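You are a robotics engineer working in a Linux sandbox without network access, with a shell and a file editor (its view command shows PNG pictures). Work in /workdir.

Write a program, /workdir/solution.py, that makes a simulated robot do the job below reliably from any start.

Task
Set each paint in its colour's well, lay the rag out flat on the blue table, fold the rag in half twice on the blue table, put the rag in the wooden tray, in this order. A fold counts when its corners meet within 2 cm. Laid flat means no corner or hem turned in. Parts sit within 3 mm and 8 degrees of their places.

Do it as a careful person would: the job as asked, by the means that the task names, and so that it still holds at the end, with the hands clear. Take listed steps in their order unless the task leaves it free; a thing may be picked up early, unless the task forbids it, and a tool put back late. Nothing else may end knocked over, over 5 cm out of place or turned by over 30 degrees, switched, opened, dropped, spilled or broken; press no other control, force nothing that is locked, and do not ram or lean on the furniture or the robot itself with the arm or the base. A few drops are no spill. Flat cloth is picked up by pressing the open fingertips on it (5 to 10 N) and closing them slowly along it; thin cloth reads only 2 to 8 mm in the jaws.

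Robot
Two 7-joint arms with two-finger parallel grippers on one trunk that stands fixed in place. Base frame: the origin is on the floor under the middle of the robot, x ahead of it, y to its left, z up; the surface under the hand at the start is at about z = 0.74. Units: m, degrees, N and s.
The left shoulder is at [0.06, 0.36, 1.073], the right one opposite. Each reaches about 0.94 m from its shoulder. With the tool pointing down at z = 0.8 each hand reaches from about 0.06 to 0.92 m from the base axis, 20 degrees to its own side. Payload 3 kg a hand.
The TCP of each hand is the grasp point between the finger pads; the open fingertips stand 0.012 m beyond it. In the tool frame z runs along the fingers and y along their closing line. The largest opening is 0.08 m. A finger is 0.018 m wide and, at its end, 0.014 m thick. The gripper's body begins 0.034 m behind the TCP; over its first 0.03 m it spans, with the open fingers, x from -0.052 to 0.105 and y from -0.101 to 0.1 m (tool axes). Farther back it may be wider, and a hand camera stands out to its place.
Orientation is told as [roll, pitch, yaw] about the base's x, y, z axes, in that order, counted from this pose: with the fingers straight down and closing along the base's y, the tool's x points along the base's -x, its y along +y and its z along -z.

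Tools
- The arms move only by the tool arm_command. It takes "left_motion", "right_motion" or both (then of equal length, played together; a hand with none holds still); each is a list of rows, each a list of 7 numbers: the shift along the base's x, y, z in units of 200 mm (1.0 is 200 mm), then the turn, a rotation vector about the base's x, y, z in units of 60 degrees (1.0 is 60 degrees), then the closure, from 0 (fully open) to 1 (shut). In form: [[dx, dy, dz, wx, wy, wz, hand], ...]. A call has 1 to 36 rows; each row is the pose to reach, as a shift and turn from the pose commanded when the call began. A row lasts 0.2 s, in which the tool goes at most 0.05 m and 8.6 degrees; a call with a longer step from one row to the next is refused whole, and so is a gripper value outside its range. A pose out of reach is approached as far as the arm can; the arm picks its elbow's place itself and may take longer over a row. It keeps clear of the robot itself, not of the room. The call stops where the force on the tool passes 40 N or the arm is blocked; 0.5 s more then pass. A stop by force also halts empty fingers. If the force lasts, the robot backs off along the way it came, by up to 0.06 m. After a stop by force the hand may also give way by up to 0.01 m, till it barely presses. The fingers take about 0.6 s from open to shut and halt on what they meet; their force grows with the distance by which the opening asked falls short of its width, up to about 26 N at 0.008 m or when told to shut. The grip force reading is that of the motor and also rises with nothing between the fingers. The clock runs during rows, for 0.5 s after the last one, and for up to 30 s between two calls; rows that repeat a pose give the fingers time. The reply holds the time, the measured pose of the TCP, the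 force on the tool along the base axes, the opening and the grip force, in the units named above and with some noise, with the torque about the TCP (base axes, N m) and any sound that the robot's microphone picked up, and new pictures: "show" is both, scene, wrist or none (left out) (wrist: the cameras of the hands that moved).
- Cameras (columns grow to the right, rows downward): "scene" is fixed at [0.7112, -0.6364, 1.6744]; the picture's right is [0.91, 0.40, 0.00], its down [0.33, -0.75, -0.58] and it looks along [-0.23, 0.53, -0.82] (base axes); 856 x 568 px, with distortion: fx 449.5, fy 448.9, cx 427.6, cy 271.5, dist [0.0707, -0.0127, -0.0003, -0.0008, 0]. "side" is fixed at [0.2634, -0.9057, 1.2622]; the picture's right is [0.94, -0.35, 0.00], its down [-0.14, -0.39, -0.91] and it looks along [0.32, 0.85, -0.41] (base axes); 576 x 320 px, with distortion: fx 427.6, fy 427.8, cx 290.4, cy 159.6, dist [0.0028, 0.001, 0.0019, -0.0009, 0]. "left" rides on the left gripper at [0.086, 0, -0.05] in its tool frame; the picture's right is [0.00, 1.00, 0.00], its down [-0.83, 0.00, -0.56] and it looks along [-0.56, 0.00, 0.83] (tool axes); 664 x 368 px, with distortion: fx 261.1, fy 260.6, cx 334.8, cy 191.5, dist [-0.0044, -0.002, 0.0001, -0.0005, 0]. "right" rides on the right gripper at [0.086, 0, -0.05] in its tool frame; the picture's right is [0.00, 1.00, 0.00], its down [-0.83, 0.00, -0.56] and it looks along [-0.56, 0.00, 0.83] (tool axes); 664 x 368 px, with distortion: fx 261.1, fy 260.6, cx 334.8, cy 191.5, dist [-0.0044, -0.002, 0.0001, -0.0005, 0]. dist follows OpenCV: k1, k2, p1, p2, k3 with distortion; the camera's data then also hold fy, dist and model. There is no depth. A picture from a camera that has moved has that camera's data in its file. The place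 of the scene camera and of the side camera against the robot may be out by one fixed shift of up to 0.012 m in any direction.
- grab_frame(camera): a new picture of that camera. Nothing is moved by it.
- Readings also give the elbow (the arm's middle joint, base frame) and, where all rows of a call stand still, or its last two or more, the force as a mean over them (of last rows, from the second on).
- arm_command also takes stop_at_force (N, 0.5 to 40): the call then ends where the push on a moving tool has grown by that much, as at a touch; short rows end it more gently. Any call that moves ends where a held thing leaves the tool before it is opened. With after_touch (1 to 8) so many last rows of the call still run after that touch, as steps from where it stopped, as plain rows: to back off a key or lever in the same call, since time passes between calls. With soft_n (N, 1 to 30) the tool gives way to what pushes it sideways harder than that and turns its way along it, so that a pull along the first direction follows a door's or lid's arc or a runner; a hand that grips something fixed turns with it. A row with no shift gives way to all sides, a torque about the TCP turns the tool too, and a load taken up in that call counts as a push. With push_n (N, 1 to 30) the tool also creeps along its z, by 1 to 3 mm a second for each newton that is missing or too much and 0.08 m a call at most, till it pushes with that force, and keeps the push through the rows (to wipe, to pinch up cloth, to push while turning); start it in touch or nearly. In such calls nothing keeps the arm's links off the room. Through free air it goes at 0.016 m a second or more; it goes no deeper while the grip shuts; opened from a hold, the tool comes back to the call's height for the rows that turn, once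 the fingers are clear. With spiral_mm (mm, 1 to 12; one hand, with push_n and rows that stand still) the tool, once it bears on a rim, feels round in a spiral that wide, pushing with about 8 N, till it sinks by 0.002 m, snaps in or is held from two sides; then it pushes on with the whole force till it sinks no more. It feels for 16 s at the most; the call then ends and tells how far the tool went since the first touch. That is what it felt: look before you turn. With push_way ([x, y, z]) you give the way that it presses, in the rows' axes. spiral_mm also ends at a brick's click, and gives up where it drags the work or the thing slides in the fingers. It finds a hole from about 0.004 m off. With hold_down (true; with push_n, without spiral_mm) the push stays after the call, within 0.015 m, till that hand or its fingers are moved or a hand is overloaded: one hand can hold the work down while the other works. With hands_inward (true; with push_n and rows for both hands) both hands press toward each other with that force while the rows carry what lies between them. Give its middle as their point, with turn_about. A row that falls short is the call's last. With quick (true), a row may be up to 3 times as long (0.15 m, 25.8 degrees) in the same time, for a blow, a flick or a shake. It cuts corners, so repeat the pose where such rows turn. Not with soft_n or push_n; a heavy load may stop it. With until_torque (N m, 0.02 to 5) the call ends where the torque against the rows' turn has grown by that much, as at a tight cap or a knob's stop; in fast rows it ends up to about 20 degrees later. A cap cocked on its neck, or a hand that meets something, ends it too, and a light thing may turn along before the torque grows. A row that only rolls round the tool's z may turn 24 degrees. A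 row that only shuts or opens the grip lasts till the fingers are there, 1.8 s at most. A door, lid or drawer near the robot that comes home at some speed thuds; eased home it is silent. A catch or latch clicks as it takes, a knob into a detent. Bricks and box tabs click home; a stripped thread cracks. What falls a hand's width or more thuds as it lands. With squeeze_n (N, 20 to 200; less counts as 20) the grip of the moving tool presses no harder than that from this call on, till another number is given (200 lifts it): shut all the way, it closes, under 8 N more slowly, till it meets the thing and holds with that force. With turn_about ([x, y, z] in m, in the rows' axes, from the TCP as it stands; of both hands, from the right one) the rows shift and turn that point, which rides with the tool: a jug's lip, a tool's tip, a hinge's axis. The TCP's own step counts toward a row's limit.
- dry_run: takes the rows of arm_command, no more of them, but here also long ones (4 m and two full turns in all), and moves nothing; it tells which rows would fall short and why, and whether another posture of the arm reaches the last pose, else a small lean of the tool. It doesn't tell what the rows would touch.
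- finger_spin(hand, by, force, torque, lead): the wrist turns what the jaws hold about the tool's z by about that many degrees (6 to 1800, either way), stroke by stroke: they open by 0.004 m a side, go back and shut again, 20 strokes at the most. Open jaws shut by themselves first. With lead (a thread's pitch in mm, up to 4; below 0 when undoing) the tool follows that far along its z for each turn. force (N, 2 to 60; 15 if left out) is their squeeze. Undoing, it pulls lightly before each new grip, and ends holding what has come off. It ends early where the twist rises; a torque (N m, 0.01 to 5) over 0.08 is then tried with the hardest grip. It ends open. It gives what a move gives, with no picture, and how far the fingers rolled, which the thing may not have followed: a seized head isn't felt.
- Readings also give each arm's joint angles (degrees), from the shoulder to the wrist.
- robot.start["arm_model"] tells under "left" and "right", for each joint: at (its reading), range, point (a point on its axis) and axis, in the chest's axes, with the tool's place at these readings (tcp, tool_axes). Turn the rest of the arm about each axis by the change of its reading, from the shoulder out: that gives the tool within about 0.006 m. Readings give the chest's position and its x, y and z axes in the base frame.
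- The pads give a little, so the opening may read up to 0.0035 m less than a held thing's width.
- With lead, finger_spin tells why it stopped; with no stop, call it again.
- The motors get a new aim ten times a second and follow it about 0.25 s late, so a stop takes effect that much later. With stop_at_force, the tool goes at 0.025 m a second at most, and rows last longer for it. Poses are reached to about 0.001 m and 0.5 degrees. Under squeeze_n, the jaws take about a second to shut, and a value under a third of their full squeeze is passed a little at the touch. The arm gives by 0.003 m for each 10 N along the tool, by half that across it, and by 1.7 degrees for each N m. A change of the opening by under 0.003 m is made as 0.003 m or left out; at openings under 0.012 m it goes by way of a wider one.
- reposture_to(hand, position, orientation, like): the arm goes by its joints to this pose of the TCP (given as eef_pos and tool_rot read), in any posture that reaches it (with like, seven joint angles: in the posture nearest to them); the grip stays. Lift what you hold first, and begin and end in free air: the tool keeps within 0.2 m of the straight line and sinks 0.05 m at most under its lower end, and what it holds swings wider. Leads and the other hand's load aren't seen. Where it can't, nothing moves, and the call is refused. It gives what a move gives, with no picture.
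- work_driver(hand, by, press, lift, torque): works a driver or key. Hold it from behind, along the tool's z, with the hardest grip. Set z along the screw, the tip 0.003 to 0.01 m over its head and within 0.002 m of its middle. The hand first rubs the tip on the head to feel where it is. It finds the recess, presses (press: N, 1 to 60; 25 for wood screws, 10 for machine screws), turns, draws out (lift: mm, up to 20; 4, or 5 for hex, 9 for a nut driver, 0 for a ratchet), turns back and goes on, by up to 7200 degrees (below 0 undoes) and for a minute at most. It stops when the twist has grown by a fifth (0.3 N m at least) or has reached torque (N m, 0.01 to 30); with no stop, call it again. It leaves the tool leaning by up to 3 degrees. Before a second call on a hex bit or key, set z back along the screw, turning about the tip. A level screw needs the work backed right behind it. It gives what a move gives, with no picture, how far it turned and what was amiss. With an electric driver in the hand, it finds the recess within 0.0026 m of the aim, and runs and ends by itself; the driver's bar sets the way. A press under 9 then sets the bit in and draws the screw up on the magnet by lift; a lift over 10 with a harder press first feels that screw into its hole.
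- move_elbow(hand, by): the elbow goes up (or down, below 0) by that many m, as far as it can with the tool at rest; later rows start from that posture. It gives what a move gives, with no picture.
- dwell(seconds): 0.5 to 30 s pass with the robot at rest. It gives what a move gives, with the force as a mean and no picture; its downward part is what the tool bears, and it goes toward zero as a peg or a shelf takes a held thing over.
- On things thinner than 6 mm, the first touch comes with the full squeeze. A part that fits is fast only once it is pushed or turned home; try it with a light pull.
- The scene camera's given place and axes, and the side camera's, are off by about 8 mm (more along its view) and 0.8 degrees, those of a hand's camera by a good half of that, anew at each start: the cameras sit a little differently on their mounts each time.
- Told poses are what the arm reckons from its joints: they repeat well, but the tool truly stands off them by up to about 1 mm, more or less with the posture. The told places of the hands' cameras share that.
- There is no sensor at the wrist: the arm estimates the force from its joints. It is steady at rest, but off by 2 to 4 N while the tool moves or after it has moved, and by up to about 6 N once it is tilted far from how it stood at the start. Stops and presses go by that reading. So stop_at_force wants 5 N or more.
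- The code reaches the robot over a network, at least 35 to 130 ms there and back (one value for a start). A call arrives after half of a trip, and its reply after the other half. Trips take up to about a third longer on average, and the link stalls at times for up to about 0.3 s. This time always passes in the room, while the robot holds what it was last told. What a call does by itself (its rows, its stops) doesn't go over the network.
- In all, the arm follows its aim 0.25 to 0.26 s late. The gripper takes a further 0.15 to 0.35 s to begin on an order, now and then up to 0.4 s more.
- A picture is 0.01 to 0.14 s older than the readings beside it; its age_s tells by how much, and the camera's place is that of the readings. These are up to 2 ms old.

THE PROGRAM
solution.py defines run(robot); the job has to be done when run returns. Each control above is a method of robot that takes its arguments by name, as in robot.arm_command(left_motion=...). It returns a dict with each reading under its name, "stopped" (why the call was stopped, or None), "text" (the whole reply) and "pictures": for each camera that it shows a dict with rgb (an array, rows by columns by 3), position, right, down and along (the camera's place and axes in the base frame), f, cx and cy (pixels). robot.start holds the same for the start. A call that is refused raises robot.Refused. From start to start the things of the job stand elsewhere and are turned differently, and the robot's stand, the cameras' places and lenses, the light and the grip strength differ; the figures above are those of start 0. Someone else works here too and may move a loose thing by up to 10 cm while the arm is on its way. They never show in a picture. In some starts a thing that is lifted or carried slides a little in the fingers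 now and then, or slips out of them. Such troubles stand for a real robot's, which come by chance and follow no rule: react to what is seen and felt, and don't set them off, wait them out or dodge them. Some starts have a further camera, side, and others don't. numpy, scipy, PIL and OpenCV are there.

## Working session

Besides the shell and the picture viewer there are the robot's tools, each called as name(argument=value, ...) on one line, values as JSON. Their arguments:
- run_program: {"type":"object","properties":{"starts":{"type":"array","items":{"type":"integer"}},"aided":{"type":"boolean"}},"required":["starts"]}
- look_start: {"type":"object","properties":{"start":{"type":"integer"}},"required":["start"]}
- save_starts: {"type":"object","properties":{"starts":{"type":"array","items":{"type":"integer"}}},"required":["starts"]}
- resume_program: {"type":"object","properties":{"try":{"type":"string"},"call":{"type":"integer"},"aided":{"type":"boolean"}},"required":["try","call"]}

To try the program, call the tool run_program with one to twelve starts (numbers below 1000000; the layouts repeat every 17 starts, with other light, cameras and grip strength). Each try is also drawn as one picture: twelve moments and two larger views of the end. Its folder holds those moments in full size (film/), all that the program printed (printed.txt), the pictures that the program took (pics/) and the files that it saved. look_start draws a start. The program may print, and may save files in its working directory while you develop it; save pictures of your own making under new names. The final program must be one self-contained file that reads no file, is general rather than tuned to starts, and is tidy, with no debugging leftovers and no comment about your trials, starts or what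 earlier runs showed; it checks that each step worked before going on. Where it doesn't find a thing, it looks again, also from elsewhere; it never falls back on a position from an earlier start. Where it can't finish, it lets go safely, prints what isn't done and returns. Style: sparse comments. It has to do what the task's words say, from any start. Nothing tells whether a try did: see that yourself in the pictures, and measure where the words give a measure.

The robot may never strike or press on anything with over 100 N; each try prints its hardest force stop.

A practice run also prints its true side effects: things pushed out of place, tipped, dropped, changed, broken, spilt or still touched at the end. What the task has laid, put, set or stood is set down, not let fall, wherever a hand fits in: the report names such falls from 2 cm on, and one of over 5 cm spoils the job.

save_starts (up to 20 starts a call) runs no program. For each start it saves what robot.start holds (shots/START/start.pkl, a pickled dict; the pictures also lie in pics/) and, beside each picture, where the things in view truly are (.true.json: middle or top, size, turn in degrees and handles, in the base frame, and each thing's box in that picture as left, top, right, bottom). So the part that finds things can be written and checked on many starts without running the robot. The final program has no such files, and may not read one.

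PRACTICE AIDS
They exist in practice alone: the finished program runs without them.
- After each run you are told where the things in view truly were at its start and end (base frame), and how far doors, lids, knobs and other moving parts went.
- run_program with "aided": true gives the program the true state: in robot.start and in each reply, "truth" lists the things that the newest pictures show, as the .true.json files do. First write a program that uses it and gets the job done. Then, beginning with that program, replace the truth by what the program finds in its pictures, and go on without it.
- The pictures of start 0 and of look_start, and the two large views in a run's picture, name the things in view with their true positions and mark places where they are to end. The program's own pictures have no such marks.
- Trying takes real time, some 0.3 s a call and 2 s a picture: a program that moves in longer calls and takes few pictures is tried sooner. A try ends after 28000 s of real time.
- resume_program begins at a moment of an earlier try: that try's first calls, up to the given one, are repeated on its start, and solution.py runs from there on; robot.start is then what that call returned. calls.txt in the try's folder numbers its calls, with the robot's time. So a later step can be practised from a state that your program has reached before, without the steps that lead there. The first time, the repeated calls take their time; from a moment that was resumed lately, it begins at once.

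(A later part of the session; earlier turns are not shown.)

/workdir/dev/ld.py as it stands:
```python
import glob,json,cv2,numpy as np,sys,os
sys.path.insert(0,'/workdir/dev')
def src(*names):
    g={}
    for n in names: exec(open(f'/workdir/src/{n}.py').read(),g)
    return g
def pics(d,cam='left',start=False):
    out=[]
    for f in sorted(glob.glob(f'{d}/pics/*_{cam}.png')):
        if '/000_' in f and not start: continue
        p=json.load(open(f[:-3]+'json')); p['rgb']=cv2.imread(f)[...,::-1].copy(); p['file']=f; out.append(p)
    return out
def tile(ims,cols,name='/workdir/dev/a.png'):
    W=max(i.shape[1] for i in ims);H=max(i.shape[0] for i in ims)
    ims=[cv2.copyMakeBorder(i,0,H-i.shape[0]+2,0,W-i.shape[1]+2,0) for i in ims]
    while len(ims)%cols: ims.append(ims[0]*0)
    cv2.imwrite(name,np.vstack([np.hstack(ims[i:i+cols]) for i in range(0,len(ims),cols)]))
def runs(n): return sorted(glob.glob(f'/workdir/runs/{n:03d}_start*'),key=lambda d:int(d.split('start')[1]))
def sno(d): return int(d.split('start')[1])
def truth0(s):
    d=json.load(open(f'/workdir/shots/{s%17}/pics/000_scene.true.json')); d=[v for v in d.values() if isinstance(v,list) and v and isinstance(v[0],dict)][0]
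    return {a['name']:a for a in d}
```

run_program(starts=[504,520,521,522,523,524,525,526,527,528,529,530], aided=true)

```text
start 504: the program ran to its end; ended at 602 s after 330 calls; force stops 0; side effects: none; picture: runs/081_start504/film.png
truly, at the start (base frame, m): enamel palette middle [0.632, 0.472, 0.745], turned -14.0 degrees; paint pan middle [0.429, 0.47, 0.751], turned -98.0 degrees; paint pan middle [0.416, 0.378, 0.751], turned -93.0 degrees; paint pan middle [0.442, 0.562, 0.751], turned -103.0 degrees; paint pan middle [0.435, 0.516, 0.751], turned -93.0 degrees; paint pan middle [0.423, 0.424, 0.751], turned -103.0 degrees; rag middle [0.567, 0.144, 0.75], its own corners [[0.425, 0.244, 0.741], [0.429, 0.07, 0.744], [0.714, 0.023, 0.741], [0.704, 0.236, 0.741]], 59% lying open; blue table top [0.695, 0.14, 0.74], turned 90.0 degrees; cloth tray top [0.485, -0.171, 0.745], turned -91.0 degrees; wooden tray middle [0.485, -0.171, 0.755], turned -91.0 degrees; grey paint tray middle [0.429, 0.47, 0.745], turned -98.0 degrees
truly, at the end (base frame, m): enamel palette middle [0.633, 0.475, 0.745], turned -13.0 degrees; paint pan middle [0.551, 0.504, 0.752], turned -13.0 degrees; paint pan middle [0.593, 0.494, 0.752], turned -13.0 degrees; paint pan middle [0.635, 0.485, 0.752], turned -13.0 degrees; paint pan middle [0.677, 0.475, 0.752], turned -13.0 degrees; paint pan middle [0.719, 0.465, 0.752], turned -13.0 degrees; rag middle [0.477, -0.17, 0.75], its own corners [[0.397, -0.253, 0.752], [0.415, -0.255, 0.752], [0.413, -0.249, 0.753], [0.4, -0.25, 0.746]], 28% lying open; blue table top [0.695, 0.14, 0.74], turned 90.0 degrees; cloth tray top [0.487, -0.168, 0.745], turned -90.0 degrees; grey paint tray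 middle [0.429, 0.47, 0.745], turned -98.0 degrees; wooden tray middle [0.487, -0.168, 0.755], turned -90.0 degrees
Done

start 520: the program ran to its end; ended at 569 s after 324 calls; force stops 0; side effects: none; picture: runs/081_start520/film.png
truly, at the start (base frame, m): enamel palette middle [0.577, 0.557, 0.745], turned 84.0 degrees; paint pan middle [0.419, 0.531, 0.751], turned -83.0 degrees; paint pan middle [0.43, 0.439, 0.751], turned -78.0 degrees; paint pan middle [0.408, 0.624, 0.751], turned -88.0 degrees; paint pan middle [0.414, 0.578, 0.751], turned -78.0 degrees; paint pan middle [0.425, 0.485, 0.751], turned -88.0 degrees; rag middle [0.567, 0.244, 0.75], its own corners [[0.425, 0.344, 0.741], [0.429, 0.17, 0.744], [0.714, 0.123, 0.741], [0.704, 0.336, 0.741]], 59% lying open; blue table top [0.695, 0.24, 0.74], turned 90.0 degrees; cloth tray top [0.636, -0.047, 0.745], turned -86.0 degrees; wooden tray middle [0.636, -0.047, 0.755], turned -86.0 degrees; grey paint tray middle [0.419, 0.531, 0.745], turned -83.0 degrees
truly, at the end (base frame, m): enamel palette middle [0.575, 0.557, 0.745], turned 84.0 degrees; paint pan middle [0.556, 0.472, 0.752], turned -95.0 degrees; paint pan middle [0.561, 0.515, 0.752], turned -96.0 degrees; paint pan middle [0.565, 0.558, 0.752], turned -96.0 degrees; paint pan middle [0.57, 0.601, 0.752], turned -96.0 degrees; paint pan middle [0.574, 0.643, 0.752], turned -96.0 degrees; rag middle [0.627, -0.048, 0.75], its own corners [[0.557, -0.134, 0.748], [0.554, -0.134, 0.75], [0.557, -0.126, 0.752], [0.564, -0.127, 0.746]], 28% lying open; blue table top [0.695, 0.24, 0.74], turned 90.0 degrees; cloth tray top [0.633, -0.047, 0.745], turned -87.0 degrees; grey paint tray middle [0.419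, 0.531, 0.745], turned -83.0 degrees
Done

start 521: the program ran to its end; ended at 587 s after 328 calls; force stops 0; side effects: none; picture: runs/081_start521/film.png
truly, at the start (base frame, m): enamel palette middle [0.632, 0.472, 0.745], turned -14.0 degrees; paint pan middle [0.429, 0.47, 0.751], turned -98.0 degrees; paint pan middle [0.416, 0.378, 0.751], turned -93.0 degrees; paint pan middle [0.442, 0.562, 0.751], turned -103.0 degrees; paint pan middle [0.435, 0.516, 0.751], turned -93.0 degrees; paint pan middle [0.423, 0.424, 0.751], turned -103.0 degrees; rag middle [0.567, 0.144, 0.75], its own corners [[0.425, 0.244, 0.741], [0.429, 0.07, 0.744], [0.714, 0.023, 0.741], [0.704, 0.236, 0.741]], 59% lying open; blue table top [0.695, 0.14, 0.74], turned 90.0 degrees; cloth tray top [0.485, -0.171, 0.745], turned -91.0 degrees; wooden tray middle [0.485, -0.171, 0.755], turned -91.0 degrees; grey paint tray middle [0.429, 0.47, 0.745], turned -98.0 degrees
truly, at the end (base frame, m): enamel palette middle [0.632, 0.473, 0.745], turned -13.0 degrees; paint pan middle [0.551, 0.502, 0.752], turned -13.0 degrees; paint pan middle [0.592, 0.492, 0.752], turned -13.0 degrees; paint pan middle [0.635, 0.482, 0.752], turned -14.0 degrees; paint pan middle [0.676, 0.472, 0.752], turned -13.0 degrees; paint pan middle [0.719, 0.463, 0.752], turned -13.0 degrees; rag middle [0.477, -0.182, 0.75], its own corners [[0.395, -0.259, 0.75], [0.401, -0.26, 0.75], [0.4, -0.253, 0.752], [0.4, -0.256, 0.746]], 27% lying open; blue table top [0.695, 0.14, 0.74], turned 90.0 degrees; cloth tray top [0.485, -0.171, 0.745], turned -90.0 degrees; grey paint tray middle [0.429, 0.47, 0.745], turned -98.0 degrees; wooden tray middle [0.485, -0.171, 0.755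], turned -90.0 degrees
Done

start 522: the program ran to its end; ended at 591 s after 325 calls; force stops 0; side effects: none; picture: runs/081_start522/film.png
truly, at the start (base frame, m): enamel palette middle [0.667, 0.545, 0.745], turned -101.0 degrees; paint pan middle [0.533, 0.552, 0.751], turned -87.0 degrees; paint pan middle [0.538, 0.459, 0.751], turned -82.0 degrees; paint pan middle [0.528, 0.644, 0.751], turned -92.0 degrees; paint pan middle [0.531, 0.598, 0.751], turned -82.0 degrees; paint pan middle [0.535, 0.505, 0.751], turned -92.0 degrees; rag middle [0.667, 0.244, 0.75], its own corners [[0.526, 0.344, 0.741], [0.529, 0.17, 0.744], [0.814, 0.123, 0.741], [0.804, 0.335, 0.741]], 59% lying open; blue table top [0.795, 0.24, 0.74], turned 90.0 degrees; cloth tray top [0.75, -0.062, 0.745], turned -97.0 degrees; grey paint tray middle [0.533, 0.552, 0.745], turned -87.0 degrees; wooden tray middle [0.75, -0.062, 0.755], turned -97.0 degrees
truly, at the end (base frame, m): enamel palette middle [0.668, 0.544, 0.745], turned -102.0 degrees; paint pan middle [0.696, 0.626, 0.752], turned -102.0 degrees; paint pan middle [0.686, 0.584, 0.752], turned -102.0 degrees; paint pan middle [0.678, 0.542, 0.752], turned -102.0 degrees; paint pan middle [0.668, 0.499, 0.752], turned -102.0 degrees; paint pan middle [0.66, 0.458, 0.752], turned -102.0 degrees; rag middle [0.737, -0.071, 0.75], its own corners [[0.647, -0.138, 0.75], [0.66, -0.142, 0.751], [0.659, -0.137, 0.752], [0.649, -0.135, 0.746]], 27% lying open; blue table top [0.795, 0.24, 0.74], turned 90.0 degrees; cloth tray top [0.75, -0.065, 0.745], turned -97.0 degrees; grey paint tray middle [0.533, 0.552, 0.745], turned -87.0 degrees
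Done

start 523: the program ran to its end; ended at 570 s after 326 calls; force stops 0; side effects: none; picture: runs/081_start523/film.png
truly, at the start (base frame, m): enamel palette middle [0.62, 0.31, 0.745], turned 88.0 degrees; paint pan middle [0.469, 0.421, 0.751], turned -76.0 degrees; paint pan middle [0.491, 0.33, 0.751], turned -71.0 degrees; paint pan middle [0.447, 0.511, 0.751], turned -81.0 degrees; paint pan middle [0.458, 0.466, 0.751], turned -71.0 degrees; paint pan middle [0.48, 0.375, 0.751], turned -81.0 degrees; rag middle [0.567, 0.094, 0.75], its own corners [[0.425, 0.194, 0.741], [0.429, 0.02, 0.744], [0.714, -0.027, 0.741], [0.704, 0.185, 0.741]], 59% lying open; blue table top [0.695, 0.09, 0.74], turned 90.0 degrees; cloth tray top [0.642, -0.185, 0.745], turned -96.0 degrees; wooden tray middle [0.642, -0.185, 0.755], turned -96.0 degrees; grey paint tray middle [0.469, 0.421, 0.745], turned -76.0 degrees
truly, at the end (base frame, m): enamel palette middle [0.62, 0.31, 0.745], turned 88.0 degrees; paint pan middle [0.609, 0.225, 0.752], turned -92.0 degrees; paint pan middle [0.61, 0.267, 0.752], turned -91.0 degrees; paint pan middle [0.61, 0.311, 0.752], turned -91.0 degrees; paint pan middle [0.612, 0.354, 0.752], turned -91.0 degrees; paint pan middle [0.613, 0.397, 0.752], turned -91.0 degrees; rag middle [0.637, -0.19, 0.75], its own corners [[0.55, -0.261, 0.751], [0.556, -0.259, 0.752], [0.556, -0.253, 0.753], [0.555, -0.259, 0.746]], 27% lying open; blue table top [0.695, 0.09, 0.74], turned 90.0 degrees; cloth tray top [0.642, -0.189, 0.745], turned -95.0 degrees; grey paint tray middle [0.469, 0.421, 0.745], turned -76.0 degrees; wooden tray middle [0.642, -0.189, 0.755], turned -95.0 degrees
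Done

start 524: the program ran to its end; ended at 590 s after 328 calls; force stops 0; side effects: none; picture: runs/081_start524/film.png
truly, at the start (base frame, m): enamel palette middle [0.63, 0.506, 0.745], turned 105.0 degrees; paint pan middle [0.443, 0.534, 0.751], turned -98.0 degrees; paint pan middle [0.429, 0.442, 0.751], turned -93.0 degrees; paint pan middle [0.456, 0.626, 0.751], turned -103.0 degrees; paint pan middle [0.449, 0.58, 0.751], turned -93.0 degrees; paint pan middle [0.436, 0.488, 0.751], turned -103.0 degrees; rag middle [0.567, 0.245, 0.752], its own corners [[0.426, 0.344, 0.741], [0.43, 0.169, 0.744], [0.705, 0.124, 0.741], [0.703, 0.336, 0.741]], 57% lying open; blue table top [0.695, 0.24, 0.74], turned 90.0 degrees; cloth tray top [0.544, 0.02, 0.745], turned -88.0 degrees; wooden tray middle [0.544, 0.02, 0.755], turned -88.0 degrees; grey paint tray middle [0.443, 0.534, 0.745], turned -98.0 degrees
truly, at the end (base frame, m): enamel palette middle [0.63, 0.505, 0.745], turned 105.0 degrees; paint pan middle [0.643, 0.419, 0.752], turned -75.0 degrees; paint pan middle [0.631, 0.461, 0.752], turned -75.0 degrees; paint pan middle [0.621, 0.503, 0.752], turned -75.0 degrees; paint pan middle [0.61, 0.545, 0.752], turned -75.0 degrees; paint pan middle [0.599, 0.586, 0.752], turned -75.0 degrees; rag middle [0.541, 0.018, 0.75], its own corners [[0.462, -0.062, 0.748], [0.463, -0.064, 0.749], [0.464, -0.054, 0.752], [0.472, -0.058, 0.746]], 27% lying open; blue table top [0.695, 0.24, 0.74], turned 90.0 degrees; cloth tray top [0.545, 0.022, 0.745], turned -88.0 degrees; grey paint tray middle [0.443, 0.534, 0.745], turned -98.0 degrees
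Done

start 525: the program ran to its end; ended at 567 s after 322 calls; force stops 0; side effects: none; picture: runs/081_start525/film.png
truly, at the start (base frame, m): enamel palette middle [0.669, 0.414, 0.745], turned 155.0 degrees; paint pan middle [0.461, 0.434, 0.751], turned -89.0 degrees; paint pan middle [0.462, 0.342, 0.751], turned -84.0 degrees; paint pan middle [0.459, 0.527, 0.751], turned -94.0 degrees; paint pan middle [0.46, 0.481, 0.751], turned -84.0 degrees; paint pan middle [0.461, 0.388, 0.751], turned -94.0 degrees; rag middle [0.617, 0.144, 0.752], its own corners [[0.476, 0.244, 0.741], [0.479, 0.07, 0.744], [0.754, 0.023, 0.741], [0.753, 0.237, 0.741]], 57% lying open; blue table top [0.745, 0.14, 0.74], turned 90.0 degrees; cloth tray top [0.635, -0.105, 0.745], turned -63.0 degrees; wooden tray middle [0.635, -0.105, 0.755], turned -63.0 degrees; grey paint tray middle [0.461, 0.434, 0.745], turned -89.0 degrees
truly, at the end (base frame, m): enamel palette middle [0.669, 0.414, 0.745], turned 155.0 degrees; paint pan middle [0.742, 0.368, 0.752], turned -25.0 degrees; paint pan middle [0.703, 0.386, 0.752], turned -25.0 degrees; paint pan middle [0.664, 0.404, 0.752], turned -25.0 degrees; paint pan middle [0.626, 0.423, 0.752], turned -25.0 degrees; paint pan middle [0.586, 0.441, 0.752], turned -26.0 degrees; rag middle [0.628, -0.115, 0.75], its own corners [[0.592, -0.223, 0.749], [0.596, -0.219, 0.75], [0.592, -0.214, 0.752], [0.599, -0.216, 0.746]], 27% lying open; blue table top [0.745, 0.14, 0.74], turned 90.0 degrees; cloth tray top [0.635, -0.106, 0.745], turned -63.0 degrees; grey paint tray middle [0.461, 0.434, 0.745], turned -89.0 degrees; wooden tray middle [0.635, -0.106, 0.755], turned -63.0 degrees
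Done

start 526: the program ran to its end; ended at 578 s after 330 calls; force stops 0; side effects: none; picture: runs/081_start526/film.png
truly, at the start (base frame, m): enamel palette middle [0.633, 0.579, 0.745], turned -103.0 degrees; paint pan middle [0.483, 0.574, 0.751], turned -86.0 degrees; paint pan middle [0.49, 0.481, 0.751], turned -81.0 degrees; paint pan middle [0.476, 0.666, 0.751], turned -91.0 degrees; paint pan middle [0.479, 0.62, 0.751], turned -81.0 degrees; paint pan middle [0.486, 0.527, 0.751], turned -91.0 degrees; rag middle [0.616, 0.246, 0.754], its own corners [[0.476, 0.337, 0.741], [0.481, 0.172, 0.746], [0.752, 0.115, 0.741], [0.751, 0.337, 0.741]], 57% lying open; blue table top [0.745, 0.24, 0.74], turned 90.0 degrees; cloth tray top [0.59, 0.034, 0.745], turned -67.0 degrees; wooden tray middle [0.59, 0.034, 0.755], turned -67.0 degrees; grey paint tray middle [0.483, 0.574, 0.745], turned -86.0 degrees
truly, at the end (base frame, m): enamel palette middle [0.629, 0.58, 0.745], turned -103.0 degrees; paint pan middle [0.659, 0.662, 0.752], turned -103.0 degrees; paint pan middle [0.649, 0.62, 0.752], turned -103.0 degrees; paint pan middle [0.639, 0.577, 0.752], turned -103.0 degrees; paint pan middle [0.63, 0.536, 0.752], turned -103.0 degrees; paint pan middle [0.62, 0.494, 0.752], turned -103.0 degrees; rag middle [0.58, 0.035, 0.75], its own corners [[0.535, -0.068, 0.748], [0.542, -0.069, 0.75], [0.541, -0.061, 0.751], [0.539, -0.063, 0.746]], 27% lying open; blue table top [0.745, 0.24, 0.74], turned 90.0 degrees; cloth tray top [0.589, 0.039, 0.745], turned -67.0 degrees; grey paint tray middle [0.483, 0.574, 0.745], turned -86.0 degrees
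Done

start 527: the program ran to its end; ended at 599 s after 328 calls; force stops 0; side effects: none; picture: runs/081_start527/film.png
truly, at the start (base frame, m): enamel palette middle [0.623, 0.586, 0.745], turned 150.0 degrees; paint pan middle [0.438, 0.526, 0.751], turned -86.0 degrees; paint pan middle [0.444, 0.433, 0.751], turned -81.0 degrees; paint pan middle [0.431, 0.619, 0.751], turned -91.0 degrees; paint pan middle [0.434, 0.572, 0.751], turned -81.0 degrees; paint pan middle [0.441, 0.48, 0.751], turned -91.0 degrees; rag middle [0.567, 0.194, 0.751], its own corners [[0.426, 0.294, 0.741], [0.43, 0.12, 0.744], [0.711, 0.072, 0.741], [0.704, 0.285, 0.741]], 58% lying open; blue table top [0.695, 0.19, 0.74], turned 90.0 degrees; cloth tray top [0.554, -0.078, 0.745], turned -62.0 degrees; wooden tray middle [0.554, -0.078, 0.755], turned -62.0 degrees; grey paint tray middle [0.438, 0.526, 0.745], turned -86.0 degrees
truly, at the end (base frame, m): enamel palette middle [0.622, 0.586, 0.745], turned 150.0 degrees; paint pan middle [0.692, 0.535, 0.752], turned -30.0 degrees; paint pan middle [0.654, 0.556, 0.752], turned -30.0 degrees; paint pan middle [0.617, 0.578, 0.752], turned -29.0 degrees; paint pan middle [0.58, 0.599, 0.752], turned -30.0 degrees; paint pan middle [0.542, 0.62, 0.752], turned -30.0 degrees; rag middle [0.549, -0.084, 0.75], its own corners [[0.511, -0.19, 0.75], [0.521, -0.191, 0.751], [0.52, -0.183, 0.752], [0.515, -0.185, 0.746]], 28% lying open; blue table top [0.695, 0.19, 0.74], turned 90.0 degrees; cloth tray top [0.551, -0.08, 0.745], turned -62.0 degrees; grey paint tray middle [0.438, 0.526, 0.745], turned -86.0 degrees; wooden tray middle [0.551, -0.08, 0.755], turned -62.0 degrees
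Done

start 528: the program ran to its end; ended at 673 s after 345 calls; force stops 0; side effects: none; picture: runs/081_start528/film.png
truly, at the start (base frame, m): enamel palette middle [0.578, 0.441, 0.745], turned -78.0 degrees; paint pan middle [0.404, 0.49, 0.751], turned -69.0 degrees; paint pan middle [0.437, 0.404, 0.751], turned -64.0 degrees; paint pan middle [0.371, 0.577, 0.751], turned -74.0 degrees; paint pan middle [0.387, 0.534, 0.751], turned -64.0 degrees; paint pan middle [0.421, 0.447, 0.751], turned -74.0 degrees; rag middle [0.517, 0.194, 0.751], its own corners [[0.376, 0.294, 0.741], [0.38, 0.12, 0.744], [0.659, 0.072, 0.741], [0.654, 0.285, 0.741]], 57% lying open; blue table top [0.645, 0.19, 0.74], turned 90.0 degrees; cloth tray top [0.501, -0.035, 0.745], turned -96.0 degrees; wooden tray middle [0.501, -0.035, 0.755], turned -96.0 degrees; grey paint tray middle [0.404, 0.49, 0.745], turned -69.0 degrees
truly, at the end (base frame, m): enamel palette middle [0.582, 0.438, 0.745], turned -79.0 degrees; paint pan middle [0.576, 0.524, 0.752], turned -79.0 degrees; paint pan middle [0.584, 0.482, 0.752], turned -79.0 degrees; paint pan middle [0.592, 0.44, 0.752], turned -79.0 degrees; paint pan middle [0.601, 0.398, 0.752], turned -79.0 degrees; paint pan middle [0.609, 0.356, 0.752], turned -79.0 degrees; rag middle [0.5, -0.038, 0.75], its own corners [[0.409, -0.099, 0.75], [0.414, -0.115, 0.749], [0.418, -0.107, 0.751], [0.418, -0.095, 0.746]], 28% lying open; blue table top [0.645, 0.19, 0.74], turned 90.0 degrees; cloth tray top [0.503, -0.035, 0.745], turned -96.0 degrees; grey paint tray middle [0.404, 0.49, 0.745], turned -69.0 degrees
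Done

start 529: the program ran to its end; ended at 665 s after 348 calls; force stops 0; side effects: none; picture: runs/081_start529/film.png
truly, at the start (base frame, m): enamel palette middle [0.778, 0.439, 0.745], turned 165.0 degrees; paint pan middle [0.573, 0.366, 0.751], turned -85.0 degrees; paint pan middle [0.582, 0.273, 0.751], turned -80.0 degrees; paint pan middle [0.564, 0.458, 0.751], turned -90.0 degrees; paint pan middle [0.569, 0.412, 0.751], turned -80.0 degrees; paint pan middle [0.577, 0.32, 0.751], turned -90.0 degrees; rag middle [0.717, 0.095, 0.752], its own corners [[0.575, 0.195, 0.741], [0.58, 0.019, 0.744], [0.859, -0.027, 0.741], [0.854, 0.186, 0.741]], 57% lying open; blue table top [0.845, 0.09, 0.74], turned 90.0 degrees; cloth tray top [0.777, -0.135, 0.745], turned -116.0 degrees; grey paint tray middle [0.573, 0.366, 0.745], turned -85.0 degrees; wooden tray middle [0.777, -0.135, 0.755], turned -116.0 degrees
truly, at the end (base frame, m): enamel palette middle [0.775, 0.441, 0.745], turned 164.0 degrees; paint pan middle [0.855, 0.408, 0.752], turned -16.0 degrees; paint pan middle [0.814, 0.42, 0.752], turned -16.0 degrees; paint pan middle [0.772, 0.431, 0.752], turned -15.0 degrees; paint pan middle [0.731, 0.443, 0.752], turned -16.0 degrees; paint pan middle [0.69, 0.455, 0.752], turned -16.0 degrees; rag middle [0.767, -0.122, 0.75], its own corners [[0.659, -0.154, 0.748], [0.664, -0.159, 0.749], [0.669, -0.151, 0.753], [0.667, -0.154, 0.746]], 27% lying open; blue table top [0.845, 0.09, 0.74], turned 90.0 degrees; cloth tray top [0.775, -0.122, 0.745], turned -116.0 degrees; grey paint tray middle [0.573, 0.366, 0.745], turned -85.0 degrees
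Done

start 530: the program ran to its end; ended at 734 s after 406 calls; force stops 0; side effects: none; picture: runs/081_start530/film.png
truly, at the start (base frame, m): enamel palette middle [0.725, 0.496, 0.745], turned 147.0 degrees; paint pan middle [0.518, 0.484, 0.751], turned -90.0 degrees; paint pan middle [0.518, 0.391, 0.751], turned -85.0 degrees; paint pan middle [0.518, 0.577, 0.751], turned -95.0 degrees; paint pan middle [0.518, 0.531, 0.751], turned -85.0 degrees; paint pan middle [0.518, 0.438, 0.751], turned -95.0 degrees; rag middle [0.667, 0.194, 0.75], its own corners [[0.525, 0.294, 0.741], [0.529, 0.12, 0.744], [0.814, 0.073, 0.741], [0.804, 0.286, 0.741]], 59% lying open; blue table top [0.795, 0.19, 0.74], turned 90.0 degrees; cloth tray top [0.716, -0.063, 0.745], turned -87.0 degrees; wooden tray middle [0.716, -0.063, 0.755], turned -87.0 degrees; grey paint tray middle [0.518, 0.484, 0.745], turned -90.0 degrees
truly, at the end (base frame, m): enamel palette middle [0.724, 0.497, 0.745], turned 147.0 degrees; paint pan middle [0.791, 0.442, 0.752], turned -33.0 degrees; paint pan middle [0.755, 0.466, 0.752], turned -33.0 degrees; paint pan middle [0.719, 0.489, 0.752], turned -33.0 degrees; paint pan middle [0.683, 0.511, 0.752], turned -32.0 degrees; paint pan middle [0.646, 0.535, 0.752], turned -32.0 degrees; rag middle [0.706, -0.071, 0.75], its own corners [[0.629, -0.151, 0.749], [0.632, -0.154, 0.75], [0.634, -0.148, 0.752], [0.633, -0.147, 0.746]], 27% lying open; blue table top [0.795, 0.19, 0.74], turned 90.0 degrees; cloth tray top [0.713, -0.064, 0.745], turned -88.0 degrees; grey paint tray middle [0.518, 0.484, 0.745], turned -90.0 degrees
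Done
```

```bash
cd /workdir/dev; python res.py 80
```

```text
(no output)
```

```bash
cd /workdir/dev; python res.py 81; cat > corners.py <<'E'
import numpy as np,itertools
for n,c in {500:[[0.472, -0.203, 0.746], [0.469, -0.197, 0.75], [0.473, -0.191, 0.752], [0.481, -0.204, 0.746]]}.items():
    c=np.array(c); print(n,max(np.linalg.norm(a-b) for a,b in itertools.combinations(c,2)))
E
ls ../runs/081_start530 | head -50; grep -c . ../runs/081_start530/log.txt; grep -n "^pan \|^grip\|^over\|^touch\|^seat\|^calib" ../runs/081_start530/log.txt | head -70
```

```text
504 <(0, 0)> e345 s42 F1 4,-1,8 0,0,2 s42 | F2 1,-3,5 8,4,5 4,3,7 =10 s42 | T 3,0,6 -7,14,6 -9,9,7 =18 t601/1093
520 <(28, 28)> e344 s42 F1 4,2,1 8,3,0 s42 | F2 4,-4,2 7,-7,4 2,-3,5 =10 s42 | T 9,0,2 12,-2,4 4,-5,6 =12 t569/1069
521 <(28, 28)> e345 s42 F1 5,0,7 3,1,2 s42 | F2 3,-5,5 8,1,5 3,1,7 =9 s42 | T 5,-1,4 3,3,4 -2,-2,6 =8 t587/1108
522 <(25, 0)> e444 s42 F1 2,3,8 -1,1,2 s42 | F2 3,-3,6 10,9,5 7,8,7 =14 s42 | T 4,1,4 -3,12,5 -5,7,6 =13 t590/1101
523 <(40, 40)> e346 s42 F1 3,0,8 2,2,1 s42 | F2 2,-3,6 5,2,6 1,3,7 =8 s42 | T 7,-1,5 1,1,5 -2,-3,7 =9 t570/1056
524 <(28, 175)> e346 s42 F1 7,0,6 5,1,1 s42 | F2 2,-8,4 10,-5,4 5,-2,6 =11 s42 | T 9,-4,2 10,-2,3 2,-7,6 =11 t590/1092
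525 <(175, 175)> e395 s42 F1 8,2,5 1,2,1 s42 | F2 2,-8,4 7,-3,4 3,-4,6 =9 s42 | T 8,-4,3 4,-1,4 0,-6,6 =9 t566/1057
526 <(175, 28)> e395 s42 F1 5,2,7 7,1,0 s42 | F2 3,-5,4 12,1,4 6,4,6 =12 s42 | T 7,-1,2 5,5,4 0,2,5 =9 t577/1069
527 <(185, 185)> e344 s42 F1 4,1,8 4,1,1 s42 | F2 3,-4,6 11,5,5 6,7,7 =13 s42 | T 6,-2,4 3,7,5 -2,4,6 =11 t598/1103
528 <(160, 160)> e296 s30 F1 7,1,7 6,0,1 s34 | F2 3,-7,5 20,-1,3 13,2,6 =20 s30 | T 9,-2,3 15,12,3 7,8,5 =20 t673/1177
529 <(30, 30)> e495 s42 F1 5,2,7 6,2,0 s42 | F2 3,-5,5 11,1,4 5,3,7 =11 s42 | T 7,-2,3 4,2,3 -2,-2,7 =10 t665/1171
530 <(175, 175)> e446 s42 F1 2,3,6 5,3,0 s42 | F2 3,-3,4 10,0,4 6,3,6 =10 s42 | T 4,0,3 4,4,4 0,2,6 =8 t733/1256
calls.txt
film
film.png
log.txt
pics
printed.txt
solution.py
t_draw_on_table1.png
t_first_fold1.png
t_first_fold2.png
t_iron1.png
t_iron2.png
t_lay_flat1.png
t_lay_flat2.png
t_lay_flat3.png
t_lay_flat4.png
t_lay_flat5.png
t_lay_flat6.png
t_second_fold1.png
t_second_fold2.png
t_second_fold3.png
t_spread1.png
t_spread2.png
t_spread3.png
t_spread4.png
t_spread5.png
t_take_square1.png
t_take_square2.png
t_tray1.png
truth_101.json
truth_103.json
truth_106.json
truth_108.json
truth_11.json
truth_110.json
truth_113.json
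truth_115.json
truth_118.json
truth_126.json
truth_129.json
truth_13.json
truth_131.json
truth_139.json
truth_15.json
truth_151.json
truth_163.json
truth_17.json
truth_175.json
truth_187.json
truth_19.json
1003
19:calib [-0.0019  0.0035  0.0055 -0.0049  0.0067 -0.0054] 0.00028249909215209983
29:pan red [0.5192 0.3919 0.7583] [-0.7242 -1.4016] -174.51051534694992 0.001612716644272506
36:pan red [0.5191 0.3915 0.7589] [-0.5879  0.2507] -174.8270664136319 0.00025727739922686693
37:grip red 90 0 0.062 0 237.52465376941166
51:over [0.0008 0.001 ]
55:touch [0.     0.0005 0.0049]
58:seat [0.0001 0.0007 0.0016]
72:pan yellow [0.5193 0.4846 0.7586] [-0.057   0.0852] -179.88512004263313 0.00011982729636205618
73:grip yellow 90 0 0.062 0 237.6002312202904
87:over [0.0009 0.0009]
91:touch [-0.0003  0.0001  0.0017]
105:pan green [0.5191 0.4376 0.7585] [-0.0614  0.5157] 174.62283929158207 0.00015998727854941273
106:grip green 90 0 0.062 0 237.6088615818504
120:over [0.0003]
124:touch [0.0001 0.0005 0.0014]
138:pan blue [0.5192 0.5311 0.7582] [-1.0861  0.7109] -175.41502650379118 0.0003088849218578438
139:grip blue 90 0 0.062 0 237.58316687302982
153:over [0.0008 0.0006]
157:touch [-0.0003 -0.0004  0.0006]
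171:pan purple [0.5185 0.5772 0.7582] [-0.2581 -1.0316] 175.06444432313322 0.00015205459457535221
172:grip purple 90 0 0.062 0 237.61673146851479
186:over [0.0006 0.0004]
190:touch [0.0002 0.0002 0.0038]
193:seat [0.0005 0.0005 0.0004]
```

```bash
cd /workdir/dev; for r in 70 71 72 73 78; do python res.py $r | cut -c1-190; done
```

```text
40 e245 s18 F1 -3,2,14 0,1,2 s18 | F2 5,3,13 5,8,12 -6,5,15 =16 s42 | T 0,5,11 -7,7,10 -11,-1,15 =18 t420/734
57 e245 s18 F1 -8,-2,13 -1,0,2 s17 | F2 0,7,8 2,8,10 -8,5,11 =14 s42 | T -4,9,5 -5,11,6 -12,3,10 =16 t421/740
74 e245 s18 F1 -1,0,6 -6,2,4 s18 | F2 0,0,4 1,5,4 -3,0,11 =11 s42 | T 0,1,4 -4,3,5 -4,-3,12 =13 t436/779
91 e244 s18 F1 -1,1,6 -2,1,3 s17 | F2 2,1,4 1,6,5 -1,3,11 =11 s42 | T 0,2,4 -7,5,5 -7,2,11 =13 t435/774
295 e245 s18 F1 3,1,9 1,-4,1 s17 | F2 3,-1,3 11,5,9 1,5,15 =15 s42 | T 3,0,2 2,8,7 -7,1,14 =16 t435/758
312 e245 s18 F1 -6,-4,12 -9,-1,5 s17 MISS:second_fold1 s18 {TEXT right row 8 (row 8: joint 5, 6 at its end (1 is at the shoulder); short by 0.015 m an} s18 {TEXT right row 8 (row 8: joint 5,
329 e245 {STOP row 2 (left hand): 40 N } s19 F1 24,9,4 3,-7,1 s18 | F2 11,-23,6 19,-22,9 4,-22,13 =30 s42 | T 26,-10,7 26,-6,9 13,-20,12 =29 t551/919
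346 e245 s19 F1 -8,-4,12 -9,-1,5 s18 | F2 -3,9,9 2,15,8 -7,3,11 =17 s42 | T -9,4,4 -13,10,5 -12,-2,11 =17 t437/759
363 e245 s18 F1 -6,3,11 -1,1,3 s18 | F2 3,6,7 2,3,8 -2,1,14 =14 s42 | T -2,5,8 -10,4,7 -12,0,13 =17 t425/776
380 e245 {STOP row 1 (right hand): 40 N } s18 F1 -5,5,5 3,4,2 s18 | F2 6,6,2 -1,0,5 -3,1,10 =13 s42 | T 0,6,3 -2,-2,5 -4,-3,11 =13 t420/759
397 e245 s18 F1 -9,0,4 -7,-1,5 s17 | F2 0,9,4 -5,13,8 -181,96,13 =205 {STOP row 3 (left hand): the held thing left the tool; the commanded pose is now the measur} {STOP row 18 (right hand): 
414 e245 s18 F1 -2,0,13 4,-1,1 s18 | F2 3,1,9 4,3,11 -4,4,13 =14 s42 | T 2,2,9 -1,4,10 -9,-1,13 =16 t407/733
0 <B> e345 t205/282
1 <D> e296 {STOP row 1 (right hand): 40 N } {STOP row 1 (left hand): 40 N } t236/341
2 <C> e495 t217/308
3 <C> e446 t200/287
4 <A> e446 t207/286
5 <B> e446 t220/305
6 <A> e245 {STOP row 1 (left hand): 40 N } t212/293
7 <D> e346 t224/309
8 <C> e345 t189/274
9 <A> e396 t189/269
10 <D> e345 t228/324
12 <B> e445 t212/292
1 <P> e296 s30 F1 0,2,5 3,4,1 s30 | F2 3,-1,4 9,4,4 6,6,6 =10 s30 | T 7,0,4 5,2,5 0,0,6 =8 t473/809
2 <P> e495 s42 F1 6,2,6 4,0,2 s42 | F2 2,-7,5 8,-2,5 3,0,7 =9 s42 | T 7,-3,2 3,2,5 -2,-3,7 =11 t438/725
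8 <P> e345 s42 F1 3,-1,8 -1,0,1 s42 | F2 1,-4,5 7,1,6 1,-1,7 =9 s42 | T 4,0,4 1,4,4 -2,-2,6 =8 t448/735
16 <P> e395 s42 F1 5,2,1 3,1,1 s42 | F2 1,-5,3 5,-6,5 0,-5,7 =9 s42 | T 7,-2,3 7,-4,4 1,-11,6 =12 t457/769
18 <N> e295 s30 F1 3,0,6 -6,-1,1 s30 | F2 1,-4,5 10,12,4 4,3,6 =18 s30 | T 12,0,2 4,13,4 5,-1,5 =15 t408/693
19 <N> e496 s42 F1 14,3,4 1,-1,2 s42 | F2 4,-14,4 15,-9,4 7,-10,7 =17 s42 | T 12,-8,0 12,-3,4 3,-13,7 =15 t401/690
23 <N> e245 s18 F1 -3,1,6 -9,1,2 s18 | F2 1,3,1 7,17,4 0,5,5 =18 s42 | T 1,2,2 -10,17,3 -5,2,5 =20 t412/734
25 <N> e345 s42 F1 4,4,7 -2,2,2 s42 | F2 6,-4,3 12,5,4 10,2,8 =13 s42 | T 4,0,6 -2,15,4 0,10,7 =16 t396/657
33 <N> e397 s42 F1 4,5,7 0,1,2 s42 | F2 7,-5,5 13,2,4 8,2,6 =13 s42 | T 7,0,2 4,4,3 0,-2,6 =9 t399/689
40 <P> e245 s18 F1 -6,-1,5 -3,3,2 s18 | F2 -1,6,2 2,7,4 0,4,6 =8 s42 | T -4,5,3 -7,7,6 -7,2,7 =11 t447/780
57 <N> e246 s18 F1 -3,0,5 -7,2,2 s18 | F2 1,2,1 3,15,4 0,7,6 =15 s42 | T 0,5,2 -12,16,4 -9,8,5 =21 t405/711
74 <P> e246 s18 F1 -2,-2,7 -5,0,2 s18 | F2 0,0,3 3,4,5 -3,-3,6 =9 s42 | T 0,2,2 -3,4,4 -3,-3,5 =8 t443/776
243 P5/5 e445 s42 F1 -2,-1,7 -2,0,2 s42 | F2 0,1,4 7,2,6 3,-1,7 =9 s42 | T 0,0,3 2,5,4 2,0,6 =7 t592/975
245 P7/9 {STOP row 2 (left hand): the held thing left the tool; the commanded pose is now the measur} e346 s42 F1 5,3,7 6,4,0 s42 | F2 3,-5,5 11,1,5 7,4,6 =12 s42 | T 7,-3,4 7,3,4 1,0,6 =9 t
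247 P5/5 e395 s42 F1 5,2,5 3,2,1 s42 | F2 3,-5,4 9,-2,5 7,-1,6 =10 s42 | T 6,0,3 3,4,4 0,1,6 =7 t548/908
248 P5/5 e346 s42 F1 9,-1,6 0,1,2 s42 | F2 0,-9,4 8,-7,5 7,-6,8 =12 s42 | T 9,-3,4 7,4,5 4,1,7 =10 t604/991
249 P5/5 e345 s42 F1 5,2,2 0,1,2 s42 | F2 2,-5,2 8,-3,3 6,-3,6 =9 s42 | T 4,0,2 -1,11,3 -4,7,6 =13 t575/946
250 {STOP row 5 (left hand): the held thing left the tool; the commanded pose is now the measur} {STOP row 1 (left hand): 40 N } {STOP row 6 (left hand): the held thing left the tool; the co
251 P5/5 e346 s42 F1 3,1,7 3,2,1 s42 | F2 2,-4,6 12,3,7 9,3,9 =14 s42 | T 4,0,4 0,14,5 -2,11,9 =15 t573/952
252 P5/5 e346 s42 F1 1,0,2 0,2,2 s42 | F2 1,-1,3 4,-1,5 2,-1,7 =7 s42 | T 1,0,3 -2,2,4 -2,-1,6 =6 t594/976
253 P5/5 e395 s42 F1 3,0,6 3,2,1 s42 | F2 1,-2,5 4,3,6 0,5,7 =8 s42 | T 5,0,5 1,4,5 -2,0,7 =8 t565/937
255 P6/5 e346 s42 F1 2,2,5 5,2,1 s42 | F2 2,-2,3 11,4,4 9,7,5 =12 s42 | T 3,0,2 0,12,4 -4,10,5 =13 t579/960
258 {STOP row 10 (left hand): the held thing left the tool; the commanded pose is now the measu} !! TROUBLE the red pan wasn't found t229/317
259 P7/9 {STOP row 2 (left hand): the held thing left the tool; the commanded pose is now the measur} e445 s42 F1 1,2,3 -2,0,2 s42 | F2 1,-1,2 8,4,6 4,2,8 =10 s42 | T 2,0,2 -2,11,5 -4,4,6 =1
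292 P5/5 e445 s42 F1 -1,1,8 0,2,2 s42 | F2 2,0,5 2,3,6 0,2,7 =7 s42 | T 2,2,3 -1,5,4 -2,0,6 =7 t594/961
293 P6/10 e445 s42 F1 2,2,8 2,0,2 s42 | F2 4,-2,5 11,5,4 7,6,7 =12 s42 | T 4,2,2 0,12,3 -2,8,6 =12 NO False [167 196] !! TROUBLE the rag doesn't lie folded inside the tray t602/974
294 P5/5 e444 s42 F1 -1,1,5 -2,0,2 s42 | F2 2,1,2 0,2,4 -2,-1,6 =6 s42 | T 0,3,3 -1,0,4 0,-3,7 =8 t589/976
296 P6/5 e346 s42 F1 6,4,6 -1,2,2 s42 | F2 5,-7,3 13,3,4 8,2,6 =13 s42 | T 7,-2,4 3,4,5 -2,0,6 =10 t658/1066
297 P5/5 e345 s42 F1 5,0,5 2,0,2 s42 | F2 1,-6,2 5,-7,4 2,-5,7 =9 s42 | T 6,-2,2 7,-3,4 4,-8,7 =11 t571/956
298 P5/5 e396 s42 F1 5,3,5 6,2,0 s42 | F2 4,-5,2 15,-1,5 11,2,6 =15 s42 | T 9,0,2 10,4,5 3,0,6 =12 t577/950
299 P5/5 e345 s42 F1 3,0,7 7,4,1 s42 | F2 1,-3,5 5,1,5 1,4,6 =7 s42 | T 6,0,3 2,2,5 -3,0,6 =10 t590/997
300 P5/5 e345 s42 F1 8,-1,5 5,0,2 s42 | F2 1,-8,5 8,-4,5 1,-3,7 =10 s42 | T 8,-4,4 7,-1,5 0,-7,6 =10 t578/976
307 P5/5 e296 s30 F1 5,1,5 3,0,1 s30 | F2 2,-5,4 11,0,5 4,1,6 =12 s30 | T 14,0,5 16,4,7 7,-3,7 =18 t580/989
308 P5/5 e495 s42 F1 6,0,6 2,-3,1 s42 | F2 1,-7,4 6,-3,5 -3,-4,6 =9 s42 | T 8,-2,2 3,3,4 -4,-5,5 =13 t594/983
465 P5/5 e244 s18 F1 -7,-2,4 -6,1,2 s18 | F2 -3,6,2 1,12,3 -3,6,5 =12 s42 | T -1,4,1 -9,11,4 -7,3,5 =15 t585/1006
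482 P8/5 {STOP row 5 (left hand): the held thing left the tool; the commanded pose is now the measur} e245 s18 F1 -7,1,5 -5,3,2 s18 | F2 1,7,3 1,6,5 -1,1,7 =7 s42 | T -3,6,2 -4,3,4 -4,-1,6 =
```

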